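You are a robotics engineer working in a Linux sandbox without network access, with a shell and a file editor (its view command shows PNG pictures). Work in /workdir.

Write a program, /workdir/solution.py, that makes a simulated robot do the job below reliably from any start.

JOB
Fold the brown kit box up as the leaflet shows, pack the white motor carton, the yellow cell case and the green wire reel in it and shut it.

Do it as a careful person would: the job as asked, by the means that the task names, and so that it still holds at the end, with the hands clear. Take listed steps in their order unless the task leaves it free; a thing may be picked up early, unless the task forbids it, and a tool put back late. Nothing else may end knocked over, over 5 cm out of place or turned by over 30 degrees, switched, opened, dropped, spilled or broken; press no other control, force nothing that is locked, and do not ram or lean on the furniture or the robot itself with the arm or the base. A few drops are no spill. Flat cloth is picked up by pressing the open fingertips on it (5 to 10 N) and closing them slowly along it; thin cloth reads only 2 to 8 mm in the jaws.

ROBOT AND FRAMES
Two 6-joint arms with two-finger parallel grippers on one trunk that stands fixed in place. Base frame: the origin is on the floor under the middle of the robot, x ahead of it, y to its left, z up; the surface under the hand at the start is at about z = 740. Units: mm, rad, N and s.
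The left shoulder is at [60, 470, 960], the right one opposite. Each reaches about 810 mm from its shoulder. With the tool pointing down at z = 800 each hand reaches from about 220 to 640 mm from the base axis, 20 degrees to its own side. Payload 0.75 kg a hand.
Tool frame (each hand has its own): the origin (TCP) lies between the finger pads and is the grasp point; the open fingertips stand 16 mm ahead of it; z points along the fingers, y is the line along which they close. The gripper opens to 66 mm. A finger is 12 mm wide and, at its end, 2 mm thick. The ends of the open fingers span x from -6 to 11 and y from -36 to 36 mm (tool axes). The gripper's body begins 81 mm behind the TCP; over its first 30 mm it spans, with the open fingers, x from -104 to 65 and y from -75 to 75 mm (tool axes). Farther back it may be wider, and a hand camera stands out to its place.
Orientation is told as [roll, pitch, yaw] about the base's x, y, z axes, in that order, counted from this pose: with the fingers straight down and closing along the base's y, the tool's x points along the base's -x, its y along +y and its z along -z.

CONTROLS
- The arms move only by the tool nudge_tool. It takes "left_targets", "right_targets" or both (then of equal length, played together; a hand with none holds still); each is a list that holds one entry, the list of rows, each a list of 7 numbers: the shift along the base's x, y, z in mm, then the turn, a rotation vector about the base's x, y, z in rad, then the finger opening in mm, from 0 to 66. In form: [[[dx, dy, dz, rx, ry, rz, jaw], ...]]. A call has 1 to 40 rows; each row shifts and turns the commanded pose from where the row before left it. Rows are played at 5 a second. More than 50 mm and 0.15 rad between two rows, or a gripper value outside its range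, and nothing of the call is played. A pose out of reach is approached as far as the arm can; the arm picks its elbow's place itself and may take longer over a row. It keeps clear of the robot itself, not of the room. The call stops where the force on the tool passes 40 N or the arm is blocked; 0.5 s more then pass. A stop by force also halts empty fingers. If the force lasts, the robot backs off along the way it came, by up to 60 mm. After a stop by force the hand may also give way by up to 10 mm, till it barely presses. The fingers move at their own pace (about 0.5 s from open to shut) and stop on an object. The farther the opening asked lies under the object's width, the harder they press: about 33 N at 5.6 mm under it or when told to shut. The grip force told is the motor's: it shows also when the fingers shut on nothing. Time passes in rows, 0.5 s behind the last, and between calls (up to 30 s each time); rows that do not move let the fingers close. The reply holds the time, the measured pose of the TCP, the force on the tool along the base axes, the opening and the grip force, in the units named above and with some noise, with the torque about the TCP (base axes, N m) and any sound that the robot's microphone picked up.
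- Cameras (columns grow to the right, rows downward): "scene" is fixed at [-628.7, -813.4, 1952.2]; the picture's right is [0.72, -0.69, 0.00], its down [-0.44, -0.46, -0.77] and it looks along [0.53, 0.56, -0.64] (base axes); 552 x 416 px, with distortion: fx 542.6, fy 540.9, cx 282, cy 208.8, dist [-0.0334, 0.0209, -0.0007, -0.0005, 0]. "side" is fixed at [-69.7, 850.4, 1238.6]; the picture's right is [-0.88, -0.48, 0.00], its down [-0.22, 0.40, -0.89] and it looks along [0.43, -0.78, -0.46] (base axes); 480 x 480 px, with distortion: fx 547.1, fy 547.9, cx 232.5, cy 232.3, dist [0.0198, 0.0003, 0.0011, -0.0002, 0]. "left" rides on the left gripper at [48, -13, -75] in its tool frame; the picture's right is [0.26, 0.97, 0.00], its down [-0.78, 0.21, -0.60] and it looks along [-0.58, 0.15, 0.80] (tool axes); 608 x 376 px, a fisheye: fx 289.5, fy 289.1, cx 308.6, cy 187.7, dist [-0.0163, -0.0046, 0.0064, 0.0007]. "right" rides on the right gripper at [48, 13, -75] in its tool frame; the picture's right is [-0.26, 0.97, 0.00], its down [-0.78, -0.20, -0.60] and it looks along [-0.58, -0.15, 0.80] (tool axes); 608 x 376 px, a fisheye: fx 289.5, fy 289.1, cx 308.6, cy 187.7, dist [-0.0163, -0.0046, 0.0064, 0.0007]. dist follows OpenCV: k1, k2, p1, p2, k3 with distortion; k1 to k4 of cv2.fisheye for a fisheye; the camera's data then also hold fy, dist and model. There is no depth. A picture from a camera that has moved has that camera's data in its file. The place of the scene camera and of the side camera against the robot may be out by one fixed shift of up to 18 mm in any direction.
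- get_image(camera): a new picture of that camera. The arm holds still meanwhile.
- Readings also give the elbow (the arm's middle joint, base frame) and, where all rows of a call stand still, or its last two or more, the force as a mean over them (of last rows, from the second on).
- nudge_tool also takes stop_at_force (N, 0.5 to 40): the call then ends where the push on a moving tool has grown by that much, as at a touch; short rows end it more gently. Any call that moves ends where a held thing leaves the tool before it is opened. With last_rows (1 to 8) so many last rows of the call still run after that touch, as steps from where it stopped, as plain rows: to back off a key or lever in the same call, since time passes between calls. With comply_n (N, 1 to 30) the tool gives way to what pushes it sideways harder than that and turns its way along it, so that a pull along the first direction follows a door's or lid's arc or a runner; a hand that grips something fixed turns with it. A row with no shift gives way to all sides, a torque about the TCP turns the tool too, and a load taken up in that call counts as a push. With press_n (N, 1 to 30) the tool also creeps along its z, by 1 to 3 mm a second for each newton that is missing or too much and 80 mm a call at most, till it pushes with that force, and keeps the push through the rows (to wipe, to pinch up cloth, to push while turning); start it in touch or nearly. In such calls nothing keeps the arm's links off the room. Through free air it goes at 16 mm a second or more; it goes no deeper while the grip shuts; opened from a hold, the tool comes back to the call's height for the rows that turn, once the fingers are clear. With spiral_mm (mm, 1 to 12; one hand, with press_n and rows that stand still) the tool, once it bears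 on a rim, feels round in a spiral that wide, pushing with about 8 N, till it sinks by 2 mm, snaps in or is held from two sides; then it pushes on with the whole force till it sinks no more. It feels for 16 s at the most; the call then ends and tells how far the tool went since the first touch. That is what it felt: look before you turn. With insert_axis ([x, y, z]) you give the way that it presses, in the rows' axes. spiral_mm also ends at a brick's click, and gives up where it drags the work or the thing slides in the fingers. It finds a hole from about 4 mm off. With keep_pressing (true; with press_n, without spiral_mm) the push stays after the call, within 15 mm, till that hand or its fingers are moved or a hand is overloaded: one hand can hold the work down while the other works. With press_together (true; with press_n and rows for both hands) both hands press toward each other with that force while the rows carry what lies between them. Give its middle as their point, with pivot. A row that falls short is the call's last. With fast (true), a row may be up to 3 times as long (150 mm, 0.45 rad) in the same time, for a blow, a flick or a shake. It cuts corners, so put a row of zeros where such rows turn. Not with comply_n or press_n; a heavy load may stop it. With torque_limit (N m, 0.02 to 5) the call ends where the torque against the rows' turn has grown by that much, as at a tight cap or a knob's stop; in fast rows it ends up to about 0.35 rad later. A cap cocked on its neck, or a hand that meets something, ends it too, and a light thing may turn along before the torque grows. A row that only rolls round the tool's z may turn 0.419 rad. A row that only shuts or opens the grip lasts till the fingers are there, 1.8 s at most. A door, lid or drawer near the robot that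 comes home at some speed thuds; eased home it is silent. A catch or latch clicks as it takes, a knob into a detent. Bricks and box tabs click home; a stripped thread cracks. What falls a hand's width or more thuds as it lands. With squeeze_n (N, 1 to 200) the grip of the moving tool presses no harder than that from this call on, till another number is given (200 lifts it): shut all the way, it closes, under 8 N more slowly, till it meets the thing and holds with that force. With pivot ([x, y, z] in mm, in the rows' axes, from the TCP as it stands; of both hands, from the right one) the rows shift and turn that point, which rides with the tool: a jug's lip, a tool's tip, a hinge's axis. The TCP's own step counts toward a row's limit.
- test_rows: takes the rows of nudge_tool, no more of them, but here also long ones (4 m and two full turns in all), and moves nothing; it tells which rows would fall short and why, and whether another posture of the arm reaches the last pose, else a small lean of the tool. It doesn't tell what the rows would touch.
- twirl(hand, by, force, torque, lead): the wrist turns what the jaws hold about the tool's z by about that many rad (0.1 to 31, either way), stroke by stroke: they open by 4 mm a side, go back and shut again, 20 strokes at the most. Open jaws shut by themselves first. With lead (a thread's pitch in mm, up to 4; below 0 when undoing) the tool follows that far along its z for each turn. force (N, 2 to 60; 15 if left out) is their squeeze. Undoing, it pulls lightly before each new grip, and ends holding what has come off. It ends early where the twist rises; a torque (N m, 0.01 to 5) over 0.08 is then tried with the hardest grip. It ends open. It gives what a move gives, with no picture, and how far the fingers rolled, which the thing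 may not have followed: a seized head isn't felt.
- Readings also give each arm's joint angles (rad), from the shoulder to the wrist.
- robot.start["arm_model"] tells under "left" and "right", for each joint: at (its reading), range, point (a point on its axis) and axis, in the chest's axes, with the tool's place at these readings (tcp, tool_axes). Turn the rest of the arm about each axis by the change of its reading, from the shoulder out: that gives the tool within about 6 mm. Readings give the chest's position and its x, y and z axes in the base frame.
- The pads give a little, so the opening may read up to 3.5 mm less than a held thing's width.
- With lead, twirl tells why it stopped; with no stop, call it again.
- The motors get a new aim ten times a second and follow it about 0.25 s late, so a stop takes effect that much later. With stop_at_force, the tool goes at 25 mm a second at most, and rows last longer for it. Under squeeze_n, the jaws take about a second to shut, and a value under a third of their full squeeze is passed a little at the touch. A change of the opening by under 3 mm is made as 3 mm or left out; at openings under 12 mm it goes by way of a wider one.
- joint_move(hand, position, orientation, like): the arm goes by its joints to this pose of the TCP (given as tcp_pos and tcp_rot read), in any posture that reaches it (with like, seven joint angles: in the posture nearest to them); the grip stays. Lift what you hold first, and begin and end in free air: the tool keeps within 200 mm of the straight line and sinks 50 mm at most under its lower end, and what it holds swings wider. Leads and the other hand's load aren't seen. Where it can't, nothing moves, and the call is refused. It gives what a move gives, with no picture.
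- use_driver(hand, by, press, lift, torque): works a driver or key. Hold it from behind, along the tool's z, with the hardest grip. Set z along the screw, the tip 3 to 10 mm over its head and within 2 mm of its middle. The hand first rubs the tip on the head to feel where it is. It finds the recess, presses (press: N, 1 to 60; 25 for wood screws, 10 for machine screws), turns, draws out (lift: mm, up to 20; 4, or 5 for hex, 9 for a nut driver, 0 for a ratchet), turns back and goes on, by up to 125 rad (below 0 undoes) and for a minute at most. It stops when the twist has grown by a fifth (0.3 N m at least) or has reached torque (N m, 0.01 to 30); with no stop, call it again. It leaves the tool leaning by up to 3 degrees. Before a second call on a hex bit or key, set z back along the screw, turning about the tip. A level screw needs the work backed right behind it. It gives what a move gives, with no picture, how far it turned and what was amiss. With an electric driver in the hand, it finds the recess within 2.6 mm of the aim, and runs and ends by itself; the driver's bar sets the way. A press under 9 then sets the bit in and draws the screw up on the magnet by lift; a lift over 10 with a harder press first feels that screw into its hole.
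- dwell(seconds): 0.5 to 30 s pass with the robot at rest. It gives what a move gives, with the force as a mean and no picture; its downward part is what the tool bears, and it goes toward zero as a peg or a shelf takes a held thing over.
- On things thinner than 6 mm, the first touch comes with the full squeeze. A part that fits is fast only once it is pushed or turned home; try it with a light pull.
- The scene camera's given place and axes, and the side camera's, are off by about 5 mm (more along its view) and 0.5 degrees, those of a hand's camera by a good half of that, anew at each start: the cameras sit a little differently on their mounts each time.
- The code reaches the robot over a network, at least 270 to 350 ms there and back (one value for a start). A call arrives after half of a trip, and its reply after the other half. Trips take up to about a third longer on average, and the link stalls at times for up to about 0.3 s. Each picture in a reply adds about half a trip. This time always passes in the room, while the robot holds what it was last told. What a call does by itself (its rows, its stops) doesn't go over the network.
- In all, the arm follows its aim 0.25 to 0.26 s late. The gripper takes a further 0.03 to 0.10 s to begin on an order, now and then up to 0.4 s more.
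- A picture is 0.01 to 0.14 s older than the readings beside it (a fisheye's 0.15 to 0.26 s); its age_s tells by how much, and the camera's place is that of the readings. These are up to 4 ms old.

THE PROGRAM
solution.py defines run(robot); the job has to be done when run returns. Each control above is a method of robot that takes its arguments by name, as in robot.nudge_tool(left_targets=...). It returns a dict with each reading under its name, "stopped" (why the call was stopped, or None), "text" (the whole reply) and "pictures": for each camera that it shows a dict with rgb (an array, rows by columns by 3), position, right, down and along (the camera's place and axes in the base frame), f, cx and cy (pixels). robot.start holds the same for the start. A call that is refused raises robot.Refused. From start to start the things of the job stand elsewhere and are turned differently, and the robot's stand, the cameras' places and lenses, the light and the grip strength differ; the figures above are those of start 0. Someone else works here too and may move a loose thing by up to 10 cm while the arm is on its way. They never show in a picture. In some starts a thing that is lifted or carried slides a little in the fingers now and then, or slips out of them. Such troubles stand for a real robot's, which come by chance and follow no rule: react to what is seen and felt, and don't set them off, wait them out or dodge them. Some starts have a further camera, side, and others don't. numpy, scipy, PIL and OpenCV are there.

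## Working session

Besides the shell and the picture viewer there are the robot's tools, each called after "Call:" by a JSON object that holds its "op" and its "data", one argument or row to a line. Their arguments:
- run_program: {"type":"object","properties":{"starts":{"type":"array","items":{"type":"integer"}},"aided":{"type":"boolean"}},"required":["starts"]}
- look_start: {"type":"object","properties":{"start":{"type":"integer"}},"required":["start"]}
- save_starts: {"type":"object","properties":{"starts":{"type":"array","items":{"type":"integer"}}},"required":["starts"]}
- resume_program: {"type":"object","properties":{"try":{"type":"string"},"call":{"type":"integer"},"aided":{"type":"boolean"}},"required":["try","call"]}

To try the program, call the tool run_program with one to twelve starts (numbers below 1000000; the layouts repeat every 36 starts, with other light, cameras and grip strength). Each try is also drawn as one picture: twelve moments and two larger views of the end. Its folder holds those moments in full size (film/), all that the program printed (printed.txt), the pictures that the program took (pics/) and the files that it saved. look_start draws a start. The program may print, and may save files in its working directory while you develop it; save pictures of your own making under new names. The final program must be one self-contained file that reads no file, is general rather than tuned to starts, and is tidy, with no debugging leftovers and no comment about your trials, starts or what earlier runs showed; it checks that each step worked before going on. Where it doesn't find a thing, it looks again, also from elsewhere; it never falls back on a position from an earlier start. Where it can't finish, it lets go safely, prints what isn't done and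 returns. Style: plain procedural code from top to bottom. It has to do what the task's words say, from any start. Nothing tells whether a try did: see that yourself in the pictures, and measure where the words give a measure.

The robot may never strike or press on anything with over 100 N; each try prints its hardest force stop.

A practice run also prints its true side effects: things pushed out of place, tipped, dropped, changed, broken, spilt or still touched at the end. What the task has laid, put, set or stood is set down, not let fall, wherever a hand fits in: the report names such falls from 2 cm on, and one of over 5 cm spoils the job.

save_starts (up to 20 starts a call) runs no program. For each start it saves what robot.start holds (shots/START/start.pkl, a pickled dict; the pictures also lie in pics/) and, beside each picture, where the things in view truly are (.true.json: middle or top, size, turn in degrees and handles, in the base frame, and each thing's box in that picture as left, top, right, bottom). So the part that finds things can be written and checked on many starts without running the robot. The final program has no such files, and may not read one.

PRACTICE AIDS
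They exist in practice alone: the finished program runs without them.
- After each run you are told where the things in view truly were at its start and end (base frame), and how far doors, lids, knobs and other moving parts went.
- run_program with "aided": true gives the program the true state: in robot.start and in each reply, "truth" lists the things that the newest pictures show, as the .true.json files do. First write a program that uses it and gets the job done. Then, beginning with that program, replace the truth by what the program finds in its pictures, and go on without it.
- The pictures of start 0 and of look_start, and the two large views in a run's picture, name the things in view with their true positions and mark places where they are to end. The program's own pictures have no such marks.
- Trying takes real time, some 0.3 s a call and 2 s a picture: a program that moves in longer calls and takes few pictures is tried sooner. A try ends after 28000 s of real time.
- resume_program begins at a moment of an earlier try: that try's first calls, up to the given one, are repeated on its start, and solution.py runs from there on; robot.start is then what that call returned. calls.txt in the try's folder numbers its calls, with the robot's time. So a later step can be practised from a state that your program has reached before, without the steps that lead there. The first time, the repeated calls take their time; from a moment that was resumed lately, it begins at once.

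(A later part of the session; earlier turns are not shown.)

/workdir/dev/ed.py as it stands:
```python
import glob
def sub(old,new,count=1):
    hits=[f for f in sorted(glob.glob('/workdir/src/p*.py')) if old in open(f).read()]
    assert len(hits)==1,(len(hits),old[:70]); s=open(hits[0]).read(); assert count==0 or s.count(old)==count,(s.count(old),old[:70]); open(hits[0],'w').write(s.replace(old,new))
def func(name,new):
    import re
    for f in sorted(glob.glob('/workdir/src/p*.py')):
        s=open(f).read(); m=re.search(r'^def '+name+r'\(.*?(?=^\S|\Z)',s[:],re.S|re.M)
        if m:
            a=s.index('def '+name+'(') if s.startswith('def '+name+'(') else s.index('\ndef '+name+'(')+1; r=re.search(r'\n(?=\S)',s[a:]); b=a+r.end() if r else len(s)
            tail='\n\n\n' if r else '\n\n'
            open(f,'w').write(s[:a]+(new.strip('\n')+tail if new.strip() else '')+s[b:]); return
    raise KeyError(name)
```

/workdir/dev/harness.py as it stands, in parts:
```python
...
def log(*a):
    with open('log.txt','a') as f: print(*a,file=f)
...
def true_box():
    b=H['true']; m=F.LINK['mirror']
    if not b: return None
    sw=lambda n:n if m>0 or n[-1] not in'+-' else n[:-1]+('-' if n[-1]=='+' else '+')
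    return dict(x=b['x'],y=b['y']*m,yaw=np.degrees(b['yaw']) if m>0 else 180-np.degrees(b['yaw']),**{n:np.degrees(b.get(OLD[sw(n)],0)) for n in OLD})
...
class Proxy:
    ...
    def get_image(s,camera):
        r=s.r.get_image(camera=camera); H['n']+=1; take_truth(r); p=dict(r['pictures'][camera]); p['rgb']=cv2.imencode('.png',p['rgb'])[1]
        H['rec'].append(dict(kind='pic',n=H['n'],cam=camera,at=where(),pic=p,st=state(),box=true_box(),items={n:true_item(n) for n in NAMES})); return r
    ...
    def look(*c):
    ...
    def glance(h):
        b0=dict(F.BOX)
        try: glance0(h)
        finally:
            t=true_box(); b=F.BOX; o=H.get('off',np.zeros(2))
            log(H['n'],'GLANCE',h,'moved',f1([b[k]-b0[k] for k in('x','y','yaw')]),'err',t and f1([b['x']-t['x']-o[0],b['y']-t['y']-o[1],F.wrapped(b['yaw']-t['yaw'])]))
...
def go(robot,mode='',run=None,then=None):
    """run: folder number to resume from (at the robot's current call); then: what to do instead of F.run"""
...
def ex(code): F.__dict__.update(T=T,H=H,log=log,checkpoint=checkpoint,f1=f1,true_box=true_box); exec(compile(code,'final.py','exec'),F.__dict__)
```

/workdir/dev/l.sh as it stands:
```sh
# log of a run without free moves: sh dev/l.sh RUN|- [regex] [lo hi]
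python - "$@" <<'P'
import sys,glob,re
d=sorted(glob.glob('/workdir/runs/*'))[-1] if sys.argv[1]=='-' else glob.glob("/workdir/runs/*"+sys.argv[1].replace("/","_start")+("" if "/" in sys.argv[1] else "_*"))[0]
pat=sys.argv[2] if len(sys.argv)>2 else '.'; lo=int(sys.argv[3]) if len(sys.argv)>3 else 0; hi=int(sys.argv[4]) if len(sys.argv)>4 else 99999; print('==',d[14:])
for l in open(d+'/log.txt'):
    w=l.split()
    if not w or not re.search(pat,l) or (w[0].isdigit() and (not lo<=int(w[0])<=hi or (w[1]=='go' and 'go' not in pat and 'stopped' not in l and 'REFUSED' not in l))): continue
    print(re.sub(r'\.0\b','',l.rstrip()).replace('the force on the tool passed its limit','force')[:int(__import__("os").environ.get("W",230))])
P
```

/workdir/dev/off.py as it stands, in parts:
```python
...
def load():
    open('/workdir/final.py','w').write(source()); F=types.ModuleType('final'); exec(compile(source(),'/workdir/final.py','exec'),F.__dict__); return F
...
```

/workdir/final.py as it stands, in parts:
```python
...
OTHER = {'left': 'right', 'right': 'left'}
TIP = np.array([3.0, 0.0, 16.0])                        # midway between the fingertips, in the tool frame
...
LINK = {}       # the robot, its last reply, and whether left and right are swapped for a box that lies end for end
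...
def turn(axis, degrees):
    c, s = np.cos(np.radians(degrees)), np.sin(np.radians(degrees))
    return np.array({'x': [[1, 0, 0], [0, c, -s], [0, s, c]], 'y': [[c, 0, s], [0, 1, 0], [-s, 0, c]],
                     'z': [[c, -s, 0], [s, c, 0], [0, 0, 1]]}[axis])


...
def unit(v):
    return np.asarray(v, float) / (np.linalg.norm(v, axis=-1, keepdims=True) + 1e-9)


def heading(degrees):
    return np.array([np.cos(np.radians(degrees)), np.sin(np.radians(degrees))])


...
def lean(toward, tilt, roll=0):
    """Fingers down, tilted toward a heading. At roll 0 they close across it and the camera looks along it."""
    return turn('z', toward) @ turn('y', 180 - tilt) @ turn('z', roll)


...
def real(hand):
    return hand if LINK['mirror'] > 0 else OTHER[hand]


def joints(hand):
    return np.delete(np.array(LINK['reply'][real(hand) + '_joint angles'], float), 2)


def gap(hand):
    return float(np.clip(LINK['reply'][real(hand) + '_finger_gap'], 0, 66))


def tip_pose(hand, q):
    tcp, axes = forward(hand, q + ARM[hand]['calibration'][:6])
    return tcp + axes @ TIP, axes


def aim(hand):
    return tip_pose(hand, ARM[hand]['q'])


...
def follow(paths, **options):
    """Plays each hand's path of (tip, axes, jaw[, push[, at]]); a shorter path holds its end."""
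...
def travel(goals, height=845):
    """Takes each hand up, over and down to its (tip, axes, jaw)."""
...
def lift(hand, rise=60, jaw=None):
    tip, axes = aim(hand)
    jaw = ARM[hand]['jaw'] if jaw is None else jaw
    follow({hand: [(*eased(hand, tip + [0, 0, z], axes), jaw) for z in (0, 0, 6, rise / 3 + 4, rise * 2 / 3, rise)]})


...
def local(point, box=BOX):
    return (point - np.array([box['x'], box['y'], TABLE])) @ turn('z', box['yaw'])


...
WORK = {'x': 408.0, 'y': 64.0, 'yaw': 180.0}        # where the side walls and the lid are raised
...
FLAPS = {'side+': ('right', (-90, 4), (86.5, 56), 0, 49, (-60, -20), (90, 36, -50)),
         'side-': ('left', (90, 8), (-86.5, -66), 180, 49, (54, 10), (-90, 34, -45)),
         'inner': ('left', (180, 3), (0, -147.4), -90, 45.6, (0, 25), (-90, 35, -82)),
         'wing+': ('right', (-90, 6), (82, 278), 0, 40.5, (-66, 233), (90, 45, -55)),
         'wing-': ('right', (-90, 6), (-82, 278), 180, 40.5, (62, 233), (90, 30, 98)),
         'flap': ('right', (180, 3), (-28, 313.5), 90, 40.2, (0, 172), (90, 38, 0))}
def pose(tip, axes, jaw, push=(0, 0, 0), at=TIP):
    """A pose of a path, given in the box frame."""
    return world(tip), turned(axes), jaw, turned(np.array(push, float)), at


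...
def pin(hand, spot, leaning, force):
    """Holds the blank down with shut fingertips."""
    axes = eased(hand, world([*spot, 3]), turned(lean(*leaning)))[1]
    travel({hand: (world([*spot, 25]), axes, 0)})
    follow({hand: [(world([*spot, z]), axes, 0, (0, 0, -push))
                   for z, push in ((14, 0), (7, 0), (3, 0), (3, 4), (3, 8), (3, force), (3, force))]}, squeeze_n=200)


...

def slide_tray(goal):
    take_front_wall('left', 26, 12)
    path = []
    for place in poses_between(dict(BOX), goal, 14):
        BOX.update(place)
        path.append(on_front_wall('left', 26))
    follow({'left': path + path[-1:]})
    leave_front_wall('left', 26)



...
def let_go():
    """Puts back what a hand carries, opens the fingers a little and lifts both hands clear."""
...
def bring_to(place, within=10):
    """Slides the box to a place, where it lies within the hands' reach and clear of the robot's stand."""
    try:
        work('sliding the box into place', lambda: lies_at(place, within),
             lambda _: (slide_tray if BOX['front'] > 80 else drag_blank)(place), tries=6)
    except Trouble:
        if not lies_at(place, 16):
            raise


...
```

```bash
cd /workdir/dev; cat > /tmp/e.py <<'E'
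from ed import *
sub("(slide_tray if BOX['front'] > 80 else drag_blank)(place)","(slide_tray if BOX['back'] > 28 else drag_blank)(place)")
sub('''def slide_tray(goal):
''','''def slide_tray(goal):
    """Slides the tray by its front wall. Each pinch works the tabs up a little, so this is only for a raised lid."""
''')
E
PYTHONPATH=. python /tmp/e.py; python -c "import off; off.load()"; cd ..; cat > /tmp/s.py <<'E'
import glob,re
for d in sorted(glob.glob('/workdir/runs/101_*')+glob.glob('/workdir/runs/099_*')):
    L=open(d+'/log.txt').read().split('\n')
    for i,l in enumerate(L):
        if 'GLANCE' in l and i+3<len(L):
            seq=[x for x in L[i+1:i+60] if ' go ' not in x]
            sf=[x for x in seq[:3] if 'start_flap' in x]
            lk=next((x for x in seq if 'LOOK' in x),'')
            nm=re.search(r"LOOK \('([^']*)'",lk); nm=nm and nm.group(1)
            ok=len(sf)==3
            cl=lambda x:re.sub(r'\.0\b','',re.sub(r'^\d+ \S+ ','',x))
            if nm in('side+','wing+') or not ok: print(d[-11:].replace('_start','/'),nm,'OK ' if ok else 'BAD',l.split('err')[1],' || '.join(cl(x) for x in sf[:2]), re.search(r"\) (\[[^]]*\])",lk).group(1) if lk else '')
E
python /tmp/s.py | sort -k2,2 -k3,3 -s | cut -c1-210
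```

```text
099/14 side+ BAD  [-0.2 1.0 -0.2] r [99 56.8 4.9] d[-3.8 0.8 1.1] r[0.3 0.6 0.7] F[2 5 -1] g66 stopped in row 16 (left hand): the force on the tool passed its limit at 40 N (the reading  [425.2 54.9 178.2]
099/14 side+ BAD  [-0.1 0.6 -0.3] r [97.5 57.7 5.4] d[-5.4 1.7 1.6] r[0.4 0.9 0.7] F[16 15 2] g66   || r [86.6 58.5 12.8] d[-13.6 2.5 -3.7] r[-0.4 2.2 0.6] F[11 7 9] g48.6   [444.3 62.4 179.7]
/099/5 side+ BAD  [0.1 1.1 0.1] r [106.4 57.2 -1.2] d[3.5 1.2 -4.9] r[0.8 -0.2 0.3] F[19 10 1] g66   || r [89.6 57.7 12.8] d[-10.6 1.7 -3.8] r[0 1.8 0.4] F[11 6 10] g48.8   [424.4 47.5 180.3]
101/19 side+ BAD  [0.2 0.8 -0.4] r [98.1 57.1 3.4] d[-4.7 1.1 -0.4] r[0.2 0.9 0.6] F[13 8 1] g66   || r [87.9 59.7 11.6] d[-12.3 3.7 -4.9] r[-0.1 2.1 0.3] F[12 10 10] g49.3   [408.9 76.8 182.6]
101/19 side+ BAD  [0.1 -0.1 -0.4] r [97 56.6 4.3] d[-5.9 0.6 0.5] r[-0.2 1.2 0.8] F[10 1 1] g66   || r [88.4 59.3 11.5] d[-11.8 3.3 -5.1] r[0 1.9 0.4] F[-1 -9 11] g48.7   [434.0 69.4 181.6]
101/21 side+ BAD  [0.6 1.6 0.4] r [98.2 54.5 4.8] d[-4.6 -1.5 1.1] r[-0.3 0.7 0.7] F[15 6 6] g66   || r [85.9 59.3 12.3] d[-14.3 3.3 -4.2] r[-0.2 2.2 0.2] F[11 6 10] g48.9   [414.4 64.2 181.4]
101/21 side+ BAD  [0.5 1.3 0.4] r [97.5 58.8 3.7] d[-5.3 2.8 -0.1] r[0.5 0.6 0.3] F[15 12 2] g66   || r [90 59.1 12.1] d[-10.2 3.1 -4.5] r[0 1.6 0.3] F[13 7 9] g49   [437.1 60.6 181.7]
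101/22 side+ BAD  [0.1 -1.7 -0.1] r [108 59.8 -1.8] d[5.1 3.8 -5.5] r[1.3 -0.3 0.1] F[21 14 3] g65.9   [420.7 62.3 181.5]
101/22 side+ BAD  [0.0 -1.8 -0.1] r [94.2 58 4.7] d[-8.7 2 1] r[0.1 1 0.4] F[12 6 3] g65.9   || r [96.3 57.2 11.6] d[-3.9 1.2 -5] r[-0 1.4 0.8] F[16 8 11] g50.2   [449.0 61.5 180.7]
101/22 side+ BAD  [-0.7 -1.8 -0.1] r [109.3 61.1 -1.5] d[6.5 5.1 -5.2] r[1.4 -0.5 0.4] F[21 12 7] g66   [424.7 62.6 180.3]
101/23 side+ BAD  [-1.0 -0.3 -1.4] r [99.7 57.4 3.2] d[-3.1 1.4 -0.5] r[0.6 0.7 0.5] F[14 11 2] g66   || r [86.1 59.1 12.7] d[-14.1 3.1 -3.9] r[-0.1 2.1 0.1] F[5 -0 8] g50.4   [413.5 68.5 180.1]
101/25 side+ BAD  [0.2 -0.8 -0.2] r [98.3 57.5 3.3] d[-4.5 1.5 -0.4] r[0.3 0.6 0.3] F[15 10 2] g65.9   || r [84.8 60.4 11.6] d[-15.4 4.4 -4.9] r[-0.1 2.1 -0.1] F[9 4 8] g48.8   [419.7 67.3 178.0]
099/13 side+ OK   [0.6 0.6 -0.9] r [100 56.3 4.6] d[-2.8 0.3 0.9] r[0.1 0.7 0.5] F[14 9 3] g66   || r [97 55.9 15.2] d[-3.2 -0.1 -1.4] r[-0.2 1.3 0.8] F[18 12 15] g57.8   [417.6 59.5 179.9]
099/14 side+ OK   [0.1 0.8 -0.3] r [98.9 56.2 4.8] d[-3.9 0.2 1.1] r[0.2 0.9 0.7] F[14 6 5] g66   || r [99.5 56.8 13.5] d[-0.6 0.8 -3.1] r[0.2 1 1.1] F[18 11 13] g54.7   [428.6 60.4 181.4]
099/15 side+ OK   [-0.1 -0.5 -0.2] r [103 58.6 -1.4] d[0.1 2.6 -5.2] r[0.7 0.5 1.1] F[15 6 3] g66   || r [98.9 56.8 14.3] d[-1.3 0.8 -2.2] r[0.1 0.9 1.3] F[17 10 16] g58.6   [423.7 59.3 179.5]
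099/16 side+ OK   [1.6 2.7 -0.7] r [99.2 56.5 4.3] d[-3.6 0.5 0.5] r[0.2 0.6 0.7] F[15 13 3] g65.9   || r [99.9 56.5 14.5] d[-0.3 0.5 -2] r[0.1 0.5 1.5] F[11 1 17] g54.7   [422.0 61.7 183.1]
099/17 side+ OK   [0.3 -0.3 0.2] r [100.2 56.4 3.4] d[-2.6 0.4 -0.4] r[0.2 0.7 0.7] F[12 2 5] g65.9   || r [101.2 56.8 12.9] d[1 0.8 -3.6] r[0.3 1.1 1.3] F[20 12 14] g53.4   [420.0 58.0 180.0]
099/18 side+ OK   [0.5 -0.8 0.2] r [98.9 57.4 3.2] d[-4 1.4 -0.6] r[0.3 0.7 0.7] F[12 3 4] g66   || r [100.2 57.2 12.8] d[0 1.2 -3.8] r[0.2 0.8 1] F[19 11 12] g54.2   [420.0 60.6 178.1]
099/19 side+ OK   [0.1 0.4 -0.4] r [98.4 55.7 4.1] d[-4.4 -0.3 0.3] r[0.3 1 0.5] F[13 8 4] g66   || r [98.2 55.9 13.5] d[-2 -0.1 -3.1] r[0.2 0.9 1.1] F[18 12 16] g55.2   [410.0 72.4 183.0]
099/47 side+ OK   [0.5 0.3 -0.2] r [100.3 57 3.7] d[-2.5 1 -0] r[0.2 0.3 0.3] F[13 5 5] g66   || r [101.4 56.6 13.4] d[1.2 0.6 -3.2] r[0.5 0.8 1.4] F[9 -2 16] g53.5   [421.2 76.8 181.6]
/099/5 side+ OK   [0.9 1.3 -0.0] r [98.9 59 -0.1] d[-3.9 3 -3.9] r[0.5 0.5 0.7] F[15 9 -1] g66   || r [99.5 58.1 13.9] d[-0.7 2.1 -2.7] r[0 1.1 1.8] F[21 15 17] g54.5   [416.1 59.6 181.7]
101/16 side+ OK   [1.5 3.1 -0.7] r [99.1 55.7 4.1] d[-3.7 -0.3 0.4] r[0.2 0.6 0.7] F[12 4 8] g65.9   || r [99.2 55.5 14.3] d[-1 -0.5 -2.3] r[-0.2 1 1.4] F[19 15 14] g55   [416.0 68.9 182.7]
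101/19 side+ OK   [-0.2 0.4 -0.3] r [100 56.1 4] d[-2.8 0.1 0.2] r[0.2 0.9 0.8] F[13 4 6] g66   || r [100 57 12.8] d[-0.2 1 -3.8] r[0.1 1 1.2] F[16 6 13] g54.2   [417.3 65.8 183.2]
101/20 side+ OK   [0.5 1.3 -0.2] r [97.5 60.6 -1.4] d[-5.3 4.6 -5.1] r[0.9 0.5 0.5] F[15 12 0] g66   || r [97.3 59.6 13] d[-2.9 3.6 -3.6] r[0.4 1.2 1.6] F[21 18 16] g54   [417.2 62.0 179.7]
101/21 side+ OK   [0.9 1.7 0.5] r [98.1 57.1 4.9] d[-4.7 1.1 1.1] r[0.1 1 0.4] F[14 9 3] g66   || r [98 57 13.5] d[-2.2 1 -3.1] r[0.1 1.3 1.2] F[19 11 14] g53.9   [419.8 61.4 181.1]
101/22 side+ OK   [-0.6 -1.7 0.0] r [105.8 60.1 -1.8] d[2.9 4.1 -5.6] r[1.2 -0.2 0.3] F[16 5 8] g66   || r [100.4 57.3 12.7] d[0.2 1.3 -3.9] r[0.6 0.3 1.7] F[14 5 16] g54.4   [432.7 68.0 183.9]
101/23 side+ OK   [-0.7 -0.2 -1.4] r [99.6 56.8 3.8] d[-3.2 0.8 0.1] r[0.2 0.6 0.5] F[14 9 5] g66   || r [99.9 56.6 14.1] d[-0.3 0.6 -2.4] r[0.2 0.9 1.2] F[19 13 14] g54.3   [408.5 69.1 182.0]
101/24 side+ OK   [1.8 0.5 0.6] r [99.8 55.7 3.2] d[-3 -0.3 -0.5] r[0.1 0.6 0.6] F[11 1 7] g65.9   || r [100.6 55.6 13.3] d[0.4 -0.4 -3.3] r[-0 1 1.3] F[20 12 14] g53.8   [408.3 59.8 182.9]
101/25 side+ OK   [0.1 -1.2 -0.1] r [98.5 58.1 3.4] d[-4.3 2.1 -0.3] r[0.5 0.8 0.4] F[16 14 1] g65.9   || r [99.2 58 13] d[-1 2 -3.6] r[0.5 0.7 1.2] F[10 -1 12] g53.1   [418.2 66.7 180.5]
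101/26 side+ OK   [0.5 0.2 -0.3] r [100.1 56.6 4.1] d[-2.8 0.6 0.3] r[0.3 0.7 0.6] F[15 10 5] g65.9   || r [100.5 55.3 14.3] d[0.3 -0.7 -2.3] r[-0.1 0.9 1.1] F[17 10 15] g54.4   [412.2 66.3 178.9]
101/47 side+ OK   [0.5 -0.1 -0.1] r [100.2 56.8 3.4] d[-2.6 0.8 -0.3] r[0.3 0.4 0.6] F[12 -1 10] g66   || r [101.1 55.7 14] d[1 -0.3 -2.6] r[0.1 0.9 1.4] F[20 12 15] g54.9   [414.2 67.6 182.5]
099/18 side- BAD  [-0.3 -0.2 0.1] l [-103.7 -66.2 4.1] d[-0.9 -0.2 -0] r[0.3 0.1 -0.1] F[-14 -6 4] g66   || l [-100.3 -66.4 14] d[-0.1 -0.4 -2.9] r[0.3 -0.2 0.8] F[-0 1 0] g49.7 stopped in row 26 (right hand): 
/099/5 side- BAD  [0.0 -0.9 0.3] l [-104.5 -66.1 4.2] d[-1.7 -0.1 0.1] r[0.5 -0.1 0.4] F[-20 -1 8] g66   || l [-102.1 -65.6 15.5] d[-1.9 0.4 -1.4] r[0.8 -2.4 1] F[6 -5 -0] g51.1 stopped in row 25 (left hand): t
101/23 side- BAD  [-0.3 -0.1 -1.4] l [-102.9 -65.9 4.4] d[-0.1 0.1 0.3] r[0.3 -0.2 0.1] F[-14 -7 7] g66   || l [-100.6 -65.5 14.7] d[-0.4 0.5 -2.3] r[0.5 -0.4 1] F[-0 -1 1] g51.4 stopped in row 26 (right hand):
099/13 wing+ BAD  [3.6 1.0 -1.1] r [91.3 279.4 4.8] d[-2.8 1.4 1.3] r[0.3 0.8 0.7] F[14 6 2] g57   || r [81.3 280.7 11.2] d[-10.5 2.7 -3.8] r[-0.3 1.8 0.3] F[9 1 7] g41.5   [398.9 174.9 182.5]
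101/16 wing+ BAD  [4.0 2.6 -1.0] r [90 279.2 4.3] d[-4.1 1.2 0.8] r[0.1 0.8 0.5] F[12 3 4] g58.2   || r [81 281.6 10.7] d[-10.8 3.6 -4.3] r[-0.3 2 0.5] F[7 3 9] g40.6   [400.5 171.8 180.9]
101/16 wing+ BAD  [4.5 2.0 -1.1] r [91.1 280.9 3.8] d[-3 2.9 0.3] r[0.4 0.6 0.6] F[13 6 2] g57.9   || r [82.1 282.1 11.1] d[-9.7 4.1 -3.9] r[-0 1.5 0.3] F[9 4 8] g40.3   [423.0 174.1 181.3]
101/16 wing+ BAD  [3.8 1.7 -1.0] r [90.1 280.2 3.8] d[-3.9 2.2 0.3] r[0.3 0.8 0.4] F[13 6 4] g59.2   || r [80.8 281.6 11] d[-11 3.6 -4] r[-0.1 1.7 0.3] F[7 4 9] g40.6   [402.6 174.2 181.5]
099/13 wing+ OK   [3.4 0.3 -1.1] r [92.1 278.5 4.7] d[-2 0.5 1.2] r[0.1 0.5 0.4] F[14 4 5] g58.3   || r [91.1 278.2 13.8] d[-0.7 0.2 -1.2] r[0.2 0.6 1] F[18 5 14] g49.8   [415.7 175.7 182.3]
099/14 wing+ OK   [2.0 -0.4 -0.6] r [90.7 280 4.3] d[-3.4 2 0.9] r[0.2 0.3 0.6] F[14 5 2] g58.9   || r [90.5 279.6 13.4] d[-1.3 1.6 -1.6] r[0.2 0.6 0.9] F[17 5 15] g49   [407.2 169.1 182.0]
099/15 wing+ OK   [1.5 -0.8 -0.5] r [98.7 280.4 0.5] d[4.6 2.4 -3] r[0.9 -0.4 0.8] F[19 4 5] g59.5   || r [92.6 279.6 13.2] d[0.7 1.6 -1.9] r[0.2 0.3 0.9] F[18 5 15] g47.7   [405.7 170.2 181.8]
099/17 wing+ OK   [1.8 -0.5 -0.1] r [91.1 280.2 3.6] d[-3 2.2 0.1] r[0.3 0.4 0.1] F[14 4 2] g57.4   || r [92.9 279.6 11.9] d[1.1 1.6 -3.1] r[0.4 0.5 1] F[20 8 16] g45.6   [406.0 168.0 181.3]
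099/18 wing+ OK   [2.0 -1.2 -0.2] r [91.8 279.6 3.2] d[-2.3 1.6 -0.3] r[0.3 0.2 0.5] F[14 6 3] g58.4   || r [90.7 278.9 12.8] d[-1.1 0.9 -2.2] r[0.4 0.3 1] F[17 6 15] g49.3   [404.7 168.5 181.7]
099/47 wing+ OK   [1.9 -0.2 -0.4] r [91.8 277.8 3.9] d[-2.3 -0.2 0.4] r[0.2 0.4 0.4] F[14 4 8] g58.4   || r [92.2 277.8 12.8] d[0.3 -0.2 -2.2] r[-0.1 0.5 0.9] F[20 7 17] g46.3   [395.8 171.7 181.6]
/099/5 wing+ OK   [1.2 1.1 -0.1] r [92.1 279.8 0.4] d[-2 1.8 -3] r[0.4 0.3 0.7] F[13 3 1] g59.2   || r [92.2 280.1 12.8] d[0.4 2.1 -2.2] r[0.2 0.3 1.6] F[20 7 18] g46.6   [401.2 167.7 180.7]
101/16 wing+ OK   [4.8 1.3 -1.2] r [91.6 279.4 3.2] d[-2.5 1.4 -0.3] r[0.2 0.3 0.8] F[15 6 5] g58.9   || r [93 279.1 12.4] d[1.2 1.1 -2.7] r[0.4 0.5 1.3] F[19 10 16] g46.1   [417.1 171.4 181.5]
101/19 wing+ OK   [1.7 0.4 -0.7] r [90.9 279.5 3.3] d[-3.2 1.5 -0.2] r[0.2 0.3 0.4] F[14 6 4] g58.9   || r [92.8 280.1 12.1] d[1 2.1 -2.9] r[0.4 0.1 0.8] F[17 5 14] g46.2   [405.7 169.2 181.7]
101/20 wing+ OK   [2.1 0.9 -0.2] r [92 281.5 -0.1] d[-2.1 3.5 -3.6] r[0.6 0.1 0.6] F[12 4 -0] g58.5   || r [94 281.9 12] d[2.2 3.9 -3] r[0.5 0.5 1.4] F[21 9 15] g44.8   [395.8 166.5 181.6]
101/21 wing+ OK   [1.6 1.7 0.2] r [91.8 277.4 4] d[-2.3 -0.6 0.5] r[0.1 0.3 0.6] F[13 1 11] g59.2   || r [90 278.1 13.2] d[-1.8 0.1 -1.8] r[0 0.9 0.9] F[15 3 15] g51.1   [398.7 167.2 181.1]
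101/22 wing+ OK   [1.7 -2.8 -0.3] r [91 280.2 2.9] d[-3.1 2.2 -0.5] r[0.5 0.4 0.5] F[15 8 2] g58.6   || r [92.5 278.2 12.4] d[0.7 0.2 -2.6] r[0.3 0.3 1.3] F[19 5 14] g45.8   [413.5 168.2 182.2]
101/23 wing+ OK   [2.8 -0.7 -1.5] r [91.7 279.3 3.9] d[-2.4 1.3 0.4] r[0.1 0.5 0.3] F[13 5 3] g58.9   || r [91.9 279.1 13.8] d[0 1.1 -1.2] r[0.3 0.5 0.7] F[16 3 14] g47.9   [389.9 173.5 183.1]
101/24 wing+ OK   [1.9 0.4 0.4] r [91.6 278.8 2.8] d[-2.5 0.8 -0.7] r[0.1 0.3 0.5] F[12 -0 7] g59.2   || r [93.5 277.6 12.2] d[1.7 -0.4 -2.8] r[0.3 0.2 0.8] F[17 4 13] g45.4   [396.7 163.5 181.0]
101/25 wing+ OK   [3.2 -1.4 -0.6] r [90.4 279.1 3.6] d[-3.7 1.1 0.1] r[0.1 0.4 0.5] F[11 2 2] g58.6   || r [92 279.5 11.9] d[0.2 1.5 -3.2] r[0.1 0.5 0.8] F[16 4 13] g45.1   [396.7 171.8 182.2]
101/26 wing+ OK   [2.3 0.2 -0.5] r [91.5 280 3.1] d[-2.6 2 -0.4] r[0.3 0.3 0.3] F[15 7 6] g58.9   || r [92.4 279 12.5] d[0.6 1 -2.5] r[0.3 0.1 1.1] F[19 8 15] g46.1   [395.1 168.2 181.9]
101/47 wing+ OK   [2.4 -0.4 -0.5] r [90.2 278.2 4] d[-3.9 0.2 0.6] r[-0 0.8 0.9] F[12 4 4] g57.3   || r [91.5 278.3 12.3] d[-0.3 0.3 -2.7] r[0.2 0.6 1.2] F[18 5 16] g45.7   [398.3 171.9 182.1]
```

```bash
cd /workdir; for s in 21 19 22; do W=120 sh dev/l.sh 101/$s "LOOK" 0 200 | head -5; done; cat > solution.py <<'E'
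import sys,os; sys.path.insert(0,'/workdir/dev')
import harness
code='''
def trial(name, r0=-0.5, inw=10, most=7, dn=14, sq=14):
    hand, leaning, crease, outward, length, held, _ = FLAPS[name]
    frame, apart = turn('z', outward), length + 16
    to_holder = unit(np.r_[held - length * heading(outward) - crease, 0])
    def at(roll, clear=0, rise=0, inward=0, down=0, jaw=16):
        rolled = frame @ turn('y', -roll)
        half, axes = rolled @ [apart / 2, 0, 0], rolled @ frame.T @ lean(*leaning)
        z = max(3, -apart * heading(roll)[1]) + 5 * heading(leaning[1])[1] + rise
        return pose(np.r_[crease, z] + frame @ [clear - 16, 0, 0] + half, axes, min(length + jaw, 66),
                    inward * to_holder - [0, 0, down], TIP + axes.T @ half * np.clip(-roll / 2 - 1.3, -1, 1))
    def st():
        p=local(tip_pose(hand,joints(hand))[0])-local(aim(hand)[0]); return f"{p[0]:.1f},{p[2]:.1f} g{gap(hand):.1f}/{LINK['reply'][real(hand) + '_gripper_force']:.0f}"
    pin(OTHER[hand], *FLAPS[name][5:], 20)
    travel({hand: at(-6, 0, 105)})
    glance(hand)
    travel({hand: at(-6, 9, 25)})
    follow({hand: [at(-6, 9, rise, 0, down) for rise, down in ((14, 0), (8, 0), (3, 0), (0, 3), (0, 6), (0, 8))]
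            + [at(-6, clear, 0, 3, 8) for clear in (7, 5, 3, 1, 0)] + [at(-6, 0, 0, inward*inw/10, 8) for inward in (5, 7, 9, 11, 11)]},
           squeeze_n=200)
    out=[st()]
    follow({hand: [at(roll, 0, 0, inw, down) for roll, down in ((-4.5, 8), (-3, 9), (min(-1.5,r0), 11))]
            + [at(r0, 0, 0, inw, dn, jaw) for jaw in (16, 16)]}, squeeze_n=sq); out.append(st())
    follow({hand: [at(r0, 0, 0, inw, dn, 1)]*4}); out.append(st())
    follow({hand: [at(roll, 0, 0, inw, dn, 1) for roll in np.r_[r0+1.5:most:1.5, most]]}); out.append(st())
    LINK['robot'].get_image('scene'); t=true_box()
    log('   TRIAL',r0,inw,dn,sq,' | '.join(out),'flap %.1f'%t[name])
    follow({hand: [at(most * (1 + 2 * share) / 3, 0, 0, inw * share, dn * share, 1) for share in (0.8, 0.5, 0.2, 0)]
            + [at(most / 3, clear, rise, 0, 0, 22) for clear, rise in ((0, 1), (0, 1), (3, 3), (8, 8), (10, 22))]})
    lift(OTHER[hand],50)
for k in range(3):
    for v in ((-0.5,10),(-1.5,10),(-2.5,10),(-0.5,6)):
        try: trial('side+',*v)
        except Trouble as e: log('   TRIAL',v,e); let_go(); look()
    look(); bring_to(WORK,7)
'''
N={'21':0}
def run(robot): harness.go(robot,'',('101',int(open('/workdir/dev/N').read())), lambda: harness.ex(code))
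E
```

```text
== 101_start21
89 LOOK () [380.8 93.8 186.7] err [-1.2 2.2 0.5]
101 LOOK () [408 63.5 182.4] err [-0.7 2.8 0.5]
113 LOOK () [408.9 61.4 180.8] err [-0.5 2.9 0.5]
138 LOOK ('side+', 'front ear+', 'back ear+') [414.4 64.2 181.4] err [-0.4 3 0.5] side+=6/0 fear+=-6/0
== 101_start19
86 LOOK () [346.7 131.8 182.7] err [-0.3 -3.4 -0.2]
124 LOOK () [346.7 131.8 182.7] err [-0.1 -3.5 -0.2]
136 LOOK () [402.3 74.9 182.1] err [-0.3 -2.8 -0.3]
161 LOOK ('side+', 'front ear+', 'back ear+') [408.9 76.8 182.6] err [-0.6 -2.6 -0.3] side+=6/0 fear+=-6/0
== 101_start22
87 LOOK () [422.3 74 183.3] err [-10.2 1.1 -0.1]
99 LOOK () [419.1 65.6 181.7] err [-10.3 1.3 -0.1]
130 LOOK ('side+', 'front ear+', 'back ear+') [432.7 68 183.9] err [-10.8 1.1 -0.1] side+=18/19
142 LOOK () [419.9 61.6 181.7] err [-10.3 1.4 -0.1] side+=18/19?
```

```bash
cd /workdir; echo 113 > dev/N
```

```text
(no output)
```

Call:
{"op": "resume_program", "data": {
  "try": "101_start21",
  "call": 113,
  "aided": true
}}

```text
start 21: the program ran to its end; ended at 698 s after 324 calls; force stops 0; side effects: none; picture: runs/104_start21/film.png
truly, at the start (base frame, mm): brown kit box middle [381.0, 94.0, 741.0], turned -173.0 degrees; white motor carton middle [355.0, 332.0, 755.0], turned 76.0 degrees; brown kit box inside top [381.0, 92.0, 743.0], turned -173.0 degrees; yellow cell case middle [362.0, -436.0, 751.0], turned -22.0 degrees; green wire reel middle [327.0, 449.0, 754.0], turned -23.0 degrees; brown kit box inner wall middle [361.0, 264.0, 741.0], turned to 0.0 degrees (shut 90.0, open 0.0); brown kit box wall top middle [364.0, 237.0, 741.0], turned to -0.0 degrees (shut 90.0, open 0.0); brown kit box right back ear middle [284.0, -34.0, 741.0], turned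 to 0.0 degrees (shut 90.0, open 0.0); brown kit box front wall middle [367.0, 209.0, 741.0], turned to -0.0 degrees (shut 90.0, open 0.0); brown kit box right front ear middle [257.0, 197.0, 741.0], turned to -0.0 degrees (shut 90.0, open 0.0); brown kit box right lid wing middle [307.0, -147.0, 741.0], turned to 0.0 degrees (shut 90.0, open 0.0); brown kit box back wall middle [394.0, -22.0, 741.0], turned to -0.0 degrees (shut 90.0, open 0.0); brown kit box left front ear middle [477.0, 223.0, 741.0], turned to -0.0 degrees (shut 90.0, open 0.0); brown kit box right side middle [270.0, 81.0, 741.0], turned to 0.0 degrees (shut 90.0, open 0.0); brown kit box lid middle [407.0, -132.0, 741.0], turned to 0.0 degrees (shut 90.0, open 0.0); brown kit box left side middle [491.0, 106.0, 741.0], turned to 0.0 degrees (shut 90.0, open 0.0)
truly, at the end (base frame, mm): brown kit box middle [411.0, 60.0, 742.0], turned -179.0 degrees; white motor carton middle [393.0, 368.0, 755.0], turned 150.0 degrees; brown kit box inside top [411.0, 58.0, 743.0], turned -179.0 degrees; yellow cell case middle [362.0, -436.0, 751.0], turned -22.0 degrees; green wire reel middle [327.0, 449.0, 754.0], turned -23.0 degrees; brown kit box lid flap middle [417.0, -274.0, 742.0], turned to 0.3 degrees (shut 90.0, open 0.0); brown kit box inner wall middle [408.0, 231.0, 742.0], turned to -0.0 degrees (shut 90.0, open 0.0); brown kit box wall top middle [409.0, 204.0, 742.0], turned to -0.0 degrees (shut 90.0, open 0.0); brown kit box lid middle [415.0, -168.0, 741.0], turned to 0.0 degrees (shut 90.0, open 0.0); brown kit box front wall middle [409.0, 176.0, 742.0], turned to 0.0 degrees (shut 90.0, open 0.0); brown kit box right lid wing middle [314.0, -173.0, 742.0], turned to 0.2 degrees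 (shut 90.0, open 0.0); brown kit box left lid wing middle [517.0, -169.0, 742.0], turned to 0.2 degrees (shut 90.0, open 0.0); brown kit box left front ear middle [520.0, 179.0, 742.0], turned to 0.0 degrees (shut 90.0, open 0.0); brown kit box right front ear middle [298.0, 175.0, 742.0], turned to 0.0 degrees (shut 90.0, open 0.0); brown kit box back wall middle [413.0, -57.0, 742.0], turned to -0.0 degrees (shut 90.0, open 0.0); brown kit box right back ear middle [302.0, -58.0, 742.0], turned to 0.1 degrees (shut 90.0, open 0.0)
truly, parts that move: brown kit box inner wall turns from 90 (shut) to 0 (open) degrees: 0 at the start, 0 to 0 on the way, -0 at the end; brown kit box wall top turns from 90 (shut) to 0 (open) degrees: -0 at the start, -0 to -0 on the way, -0 at the end; brown kit box right back ear turns from 90 (shut) to 0 (open) degrees: 0 at the start, 0 to 0.1 on the way, 0.1 at the end; brown kit box front wall turns from 90 (shut) to 0 (open) degrees: -0 at the start, -0 to 0.2 on the way, 0 at the end; brown kit box right front ear turns from 90 (shut) to 0 (open) degrees: -0 at the start, -0 to -0 on the way, 0 at the end; brown kit box right lid wing turns from 90 (shut) to 0 (open) degrees: 0 at the start, 0 to 0.2 on the way, 0.2 at the end; brown kit box back wall turns from 90 (shut) to 0 (open) degrees: -0 at the start, -0 to 0.1 on the way, -0 at the end; brown kit box left front ear turns from 90 (shut) to 0 (open) degrees: -0 at the start, -0 to 0.1 on the way, 0 at the end
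```

```bash
cd /workdir; W=170 sh dev/l.sh - "TRIAL|LOOK|Trace|Error"
```

```text
== 104_start21
   TRIAL -0.5 10 14 14 -5.2,0.3 g66/0 | -5.8,-1 g66/1 | -6.3,-1.8 g65.8/12 | -6.4,-1 g65.2/12 flap 10.8
   TRIAL -1.5 10 14 14 -3.4,-0.2 g66/0 | -5.2,-0.6 g66/0 | -6,-1.1 g65.5/12 | -5.9,-1.5 g65.1/12 flap 12.3
   TRIAL -2.5 10 14 14 -4.2,0.1 g66/0 | -5,0.2 g66/0 | -1.1,-0.2 g58.6/12 | -1.9,-1.7 g58/12 flap 11.5
   TRIAL -0.5 6 14 14 -1.5,0.3 g66/0 | -1.4,-1.3 g66/0 | -1.9,-0.4 g65.7/12 | -2.1,-1.6 g65.1/12 flap 11.4
205 LOOK () [419.4 63.1 183.9] err [-0.5 2.7 0.4] side+=0/11?
217 LOOK () [409.2 61.2 181.6] err [-0.6 3.1 0.5] side+=0/11?
229 LOOK () [411 61.4 180.7] err [-0.4 3.2 0.5] side+=0/11?
   TRIAL -0.5 10 14 14 -4.6,0.4 g66/2 | -5.9,-1.3 g66/2 | -6.5,-0.5 g65.8/13 | -6.3,-1.4 g65.2/13 flap 12.1
   TRIAL -1.5 10 14 14 -3.3,0.3 g66/0 | -3.6,-1.3 g66/0 | -3.6,-0.9 g65.7/12 | -4.7,-1.3 g65.2/12 flap 12.2
   TRIAL -2.5 10 14 14 -2.2,0.9 g66/0 | -2.8,-0.1 g66/0 | 0.7,-0.6 g58.9/11 | 0.2,-2.1 g58/13 flap 12
   TRIAL -0.5 6 14 14 -1.1,0.4 g66/1 | -1.6,-0.9 g66/1 | -2.1,-1.4 g65.7/12 | -2.6,-1.1 g65.2/13 flap 11.3
321 LOOK () [419.3 62.9 182.9] err [-0.4 3 0.4] side+=0/11?
333 LOOK () [410.1 59.9 181.2] err [-0.7 3.2 0.5] side+=0/11?
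   TRIAL -0.5 10 14 14 -2.2,0.5 g66/0 | -2.9,-0.7 g66/0 | -4.5,-0.9 g65.8/12 | -4.5,-1.3 g65.2/12 flap 11
   TRIAL -1.5 10 14 14 -2.7,0.4 g66/0 | -3.3,-1.1 g66/0 | -4.1,-1.2 g65.8/12 | -4.4,-0.9 g65.2/12 flap 12
   TRIAL -2.5 10 14 14 -2.7,0 g66/0 | -3.6,-0.1 g66/0 | -0.8,-0.5 g58.6/12 | -0.8,-2.3 g58/11 flap 10.1
   TRIAL -0.5 6 14 14 -1.6,0.1 g66/0 | -1.7,-1.9 g66/0 | -2.2,-0.9 g65.7/12 | -2.3,-0.7 g65.2/13 flap 11.9
425 LOOK () [417.6 61.8 182.9] err [-0.5 3.3 0.5] side+=0/12?
437 LOOK () [411.4 59.6 181] err [-0.5 3 0.5] side+=0/12?
```

```bash
cd /workdir; cat > solution.py <<'E'
import sys,os; sys.path.insert(0,'/workdir/dev')
import harness
code='''
def trial(name, pause=0, r0=-0.5, inw=10, most=7, dn=14, sq=14):
    hand, leaning, crease, outward, length, held, _ = FLAPS[name]
    frame, apart = turn('z', outward), length + 16
    to_holder = unit(np.r_[held - length * heading(outward) - crease, 0])
    def at(roll, clear=0, rise=0, inward=0, down=0, jaw=16):
        rolled = frame @ turn('y', -roll)
        half, axes = rolled @ [apart / 2, 0, 0], rolled @ frame.T @ lean(*leaning)
        z = max(3, -apart * heading(roll)[1]) + 5 * heading(leaning[1])[1] + rise
        return pose(np.r_[crease, z] + frame @ [clear - 16, 0, 0] + half, axes, min(length + jaw, 66),
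                    inward * to_holder - [0, 0, down], TIP + axes.T @ half * np.clip(-roll / 2 - 1.3, -1, 1))
    def st():
        p=local(tip_pose(hand,joints(hand))[0])-local(aim(hand)[0]); return f"{p[0]:.1f},{p[2]:.1f} g{gap(hand):.1f}/{LINK['reply'][real(hand) + '_gripper_force']:.0f}"
    pin(OTHER[hand], *FLAPS[name][5:], 20)
    travel({hand: at(-6, 0, 105)})
    glance(hand)
    travel({hand: at(-6, 9, 25)})
    follow({hand: [at(-6, 9, rise, 0, down) for rise, down in ((14, 0), (8, 0), (3, 0), (0, 3), (0, 6), (0, 8))]
            + [at(-6, clear, 0, 3, 8) for clear in (7, 5, 3, 1, 0)] + [at(-6, 0, 0, inward*inw/10, 8) for inward in (5, 7, 9, 11, 11)]},
           squeeze_n=200)
    out=[st()]
    a=[at(roll, 0, 0, inw, down) for roll, down in ((-4.5, 8), (-3, 9), (min(-1.5,r0), 11))]+ [at(r0, 0, 0, inw, dn, 16)]
    b=[at(r0, 0, 0, inw, dn, 1)]*4
    c=[at(roll, 0, 0, inw, dn, 1) for roll in np.r_[r0+1.5:most:1.5, most]]
    for part in ([a+b+c],[a+b,c],[a,b,c])[pause]:
        follow({hand: part}, squeeze_n=sq); out.append(st())
    LINK['robot'].get_image('scene'); t=true_box()
    log('   TRIAL',pause,r0,inw,dn,sq,' | '.join(out),'flap %.1f'%t[name])
    follow({hand: [at(most * (1 + 2 * share) / 3, 0, 0, inw * share, dn * share, 1) for share in (0.8, 0.5, 0.2, 0)]
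            + [at(most / 3, clear, rise, 0, 0, 22) for clear, rise in ((0, 1), (0, 1), (3, 3), (8, 8), (10, 22))]})
    lift(OTHER[hand],50)
for k in range(8):
    for v in ((0,),(1,),(0,-0.5,7),(0,-1.5,7)):
        try: trial('side+',*v)
        except Trouble as e: log('   TRIAL',v,e); let_go(); look()
    look(); bring_to(WORK,7)
'''
def run(robot): harness.go(robot,'',('101',int(open('/workdir/dev/N').read())), lambda: harness.ex(code))
E
```

```text
(no output)
```

Call:
{"op": "resume_program", "data": {
  "try": "101_start21",
  "call": 113,
  "aided": true
}}

```text
start 21: the program ran to its end; ended at 1372 s after 722 calls; force stops 4, the hardest at 40 N; side effects: none; picture: runs/105_start21/film.png
truly, at the start (base frame, mm): brown kit box middle [381.0, 94.0, 741.0], turned -173.0 degrees; white motor carton middle [355.0, 332.0, 755.0], turned 76.0 degrees; brown kit box inside top [381.0, 92.0, 743.0], turned -173.0 degrees; yellow cell case middle [362.0, -436.0, 751.0], turned -22.0 degrees; green wire reel middle [327.0, 449.0, 754.0], turned -23.0 degrees; brown kit box inner wall middle [361.0, 264.0, 741.0], turned to 0.0 degrees (shut 90.0, open 0.0); brown kit box wall top middle [364.0, 237.0, 741.0], turned to -0.0 degrees (shut 90.0, open 0.0); brown kit box right back ear middle [284.0, -34.0, 741.0], turned to 0.0 degrees (shut 90.0, open 0.0); brown kit box front wall middle [367.0, 209.0, 741.0], turned to -0.0 degrees (shut 90.0, open 0.0); brown kit box right front ear middle [257.0, 197.0, 741.0], turned to -0.0 degrees (shut 90.0, open 0.0); brown kit box right lid wing middle [307.0, -147.0, 741.0], turned to 0.0 degrees (shut 90.0, open 0.0); brown kit box back wall middle [394.0, -22.0, 741.0], turned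 to -0.0 degrees (shut 90.0, open 0.0); brown kit box left front ear middle [477.0, 223.0, 741.0], turned to -0.0 degrees (shut 90.0, open 0.0); brown kit box right side middle [270.0, 81.0, 741.0], turned to 0.0 degrees (shut 90.0, open 0.0); brown kit box lid middle [407.0, -132.0, 741.0], turned to 0.0 degrees (shut 90.0, open 0.0); brown kit box left side middle [491.0, 106.0, 741.0], turned to 0.0 degrees (shut 90.0, open 0.0)
truly, at the end (base frame, mm): brown kit box middle [412.0, 61.0, 741.0], turned -180.0 degrees; white motor carton middle [393.0, 368.0, 755.0], turned 150.0 degrees; brown kit box inside top [412.0, 59.0, 743.0], turned -180.0 degrees; yellow cell case middle [362.0, -436.0, 751.0], turned -22.0 degrees; green wire reel middle [327.0, 449.0, 754.0], turned -23.0 degrees; brown kit box lid flap middle [414.0, -273.0, 742.0], turned to 0.3 degrees (shut 90.0, open 0.0); brown kit box inner wall middle [411.0, 232.0, 742.0], turned to -0.0 degrees (shut 90.0, open 0.0); brown kit box wall top middle [411.0, 205.0, 742.0], turned to -0.0 degrees (shut 90.0, open 0.0); brown kit box lid middle [413.0, -167.0, 741.0], turned to -0.0 degrees (shut 90.0, open 0.0); brown kit box front wall middle [411.0, 177.0, 742.0], turned to 0.0 degrees (shut 90.0, open 0.0); brown kit box right lid wing middle [312.0, -171.0, 742.0], turned to 0.1 degrees (shut 90.0, open 0.0); brown kit box left lid wing middle [514.0, -169.0, 742.0], turned to 0.2 degrees (shut 90.0, open 0.0); brown kit box left front ear middle [522.0, 179.0, 742.0], turned to 0.2 degrees (shut 90.0, open 0.0); brown kit box right front ear middle [300.0, 177.0, 742.0], turned to 0.0 degrees (shut 90.0, open 0.0); brown kit box back wall middle [413.0, -56.0, 741.0], turned to 0.0 degrees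 (shut 90.0, open 0.0); brown kit box right back ear middle [302.0, -56.0, 742.0], turned to 0.2 degrees (shut 90.0, open 0.0)
truly, parts that move: brown kit box inner wall turns from 90 (shut) to 0 (open) degrees: 0 at the start, 0 to 0 on the way, -0 at the end; brown kit box wall top turns from 90 (shut) to 0 (open) degrees: -0 at the start, -0 to -0 on the way, -0 at the end; brown kit box right back ear turns from 90 (shut) to 0 (open) degrees: 0 at the start, 0 to 0.3 on the way, 0.2 at the end; brown kit box front wall turns from 90 (shut) to 0 (open) degrees: -0 at the start, -0 to 0.4 on the way, 0 at the end; brown kit box right front ear turns from 90 (shut) to 0 (open) degrees: -0 at the start, -0 to 0.4 on the way, 0 at the end; brown kit box right lid wing turns from 90 (shut) to 0 (open) degrees: 0 at the start, 0 to 0.2 on the way, 0.1 at the end; brown kit box back wall turns from 90 (shut) to 0 (open) degrees: -0 at the start, -0 to 0.2 on the way, 0 at the end; brown kit box left front ear turns from 90 (shut) to 0 (open) degrees: -0 at the start, -0 to 0.4 on the way, 0.2 at the end
```

```bash
cd /workdir; W=170 sh dev/l.sh - "TRIAL|Trace|Error" | sort -s -k2,4
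```

```text
   TRIAL (0,) stopped in row 16 (left hand): force at 40 N (the readings are from after the stop); the commanded pose is now the measured one
   TRIAL (0,) stopped in row 16 (left hand): force at 40 N (the readings are from after the stop); the commanded pose is now the measured one
   TRIAL (0,) stopped in row 16 (left hand): force at 40 N (the readings are from after the stop); the commanded pose is now the measured one
   TRIAL (1,) stopped in row 15 (left hand): force at 40 N (the readings are from after the stop); the commanded pose is now the measured one
   TRIAL 0 -0.5 10 14 14 -3.3,0.3 g66/1 | -5.3,-1 g65.2/13 flap 11
   TRIAL 0 -0.5 10 14 14 -6.3,0.2 g66/0 | -7.7,-1.7 g65.1/12 flap 10.7
   TRIAL 0 -0.5 10 14 14 -5,1 g66/0 | -6.6,-1.1 g64.3/13 flap 11
   TRIAL 0 -0.5 10 14 14 -2.6,0.1 g66/0 | -4,-1.4 g65.4/11 flap 10.7
   TRIAL 0 -0.5 10 14 14 -2.6,0.7 g66/0 | -3.9,-1.7 g64.6/12 flap 10.7
   TRIAL 0 -0.5 7 14 14 -1.5,0.6 g66/0 | -2.6,-0.9 g65.2/12 flap 11.4
   TRIAL 0 -0.5 7 14 14 -1.6,0.3 g66/0 | -2.7,-1.5 g65.1/12 flap 11.5
   TRIAL 0 -0.5 7 14 14 -1.4,0.9 g66/0 | -3.1,-1.3 g65.2/13 flap 12.4
   TRIAL 0 -0.5 7 14 14 -2.2,0.4 g66/0 | -2.9,-1.6 g65.2/12 flap 12.4
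   TRIAL 0 -0.5 7 14 14 -1.3,0.6 g66/0 | -1.7,-0.7 g65.2/13 flap 11.5
   TRIAL 0 -0.5 7 14 14 -2.6,0.6 g66/0 | -3.3,-1.4 g65.2/13 flap 12.6
   TRIAL 0 -0.5 7 14 14 -1.7,0.2 g66/0 | -2.3,-0.8 g65.2/13 flap 11.4
   TRIAL 0 -0.5 7 14 14 -0.9,0 g66/0 | -2,-0.9 g63.9/12 flap 12.2
   TRIAL 0 -1.5 7 14 14 -1.3,-0.3 g66/0 | -2.6,-1.2 g65.2/13 flap 12
   TRIAL 0 -1.5 7 14 14 -2.1,0.9 g66/0 | -3.3,-1.1 g64.3/12 flap 12.4
   TRIAL 0 -1.5 7 14 14 -1.2,-0.1 g66/0 | -2.4,-1.5 g65.2/13 flap 11.5
   TRIAL 0 -1.5 7 14 14 -1.4,0.5 g66/0 | -2.1,-0.7 g64.6/12 flap 11.5
   TRIAL 0 -1.5 7 14 14 -1.1,0.8 g66/0 | -2.1,-0.9 g65.2/12 flap 11.4
   TRIAL 0 -1.5 7 14 14 -1,0.3 g66/0 | -1.8,-1.7 g65.1/12 flap 11.1
   TRIAL 0 -1.5 7 14 14 -1.4,0.5 g66/0 | -1.9,-1.1 g65.2/13 flap 11.6
   TRIAL 0 -1.5 7 14 14 -1.4,0.2 g66/0 | -3.2,-1.1 g65.1/12 flap 11.4
   TRIAL 1 -0.5 10 14 14 -1.9,0.4 g66/0 | -4.3,-0.7 g65.8/12 | -4.1,-1 g65.2/13 flap 12.5
   TRIAL 1 -0.5 10 14 14 -4,-0.3 g66/0 | -4.8,-1.2 g65.8/13 | -5.6,-1.2 g65.2/13 flap 12
   TRIAL 1 -0.5 10 14 14 -2.2,0.1 g66/1 | -3.3,-1 g65.8/12 | -3.7,-2.2 g65.2/13 flap 11
   TRIAL 1 -0.5 10 14 14 -3.1,0.3 g66/2 | -4.3,-0.8 g65.8/13 | -4.5,-1.2 g65.2/13 flap 11.1
   TRIAL 1 -0.5 10 14 14 -3.4,0.8 g66/0 | -4.7,-1.5 g65.8/12 | -4.7,-2.3 g65.2/12 flap 11
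   TRIAL 1 -0.5 10 14 14 -1.6,-0.2 g66/0 | -3.7,-0.7 g65.8/12 | -4.3,-1 g65.2/14 flap 12
   TRIAL 1 -0.5 10 14 14 -2.8,0.3 g66/0 | -4.2,-1 g65.8/12 | -4.3,-1.7 g65.2/13 flap 11.3
== 105_start21
```

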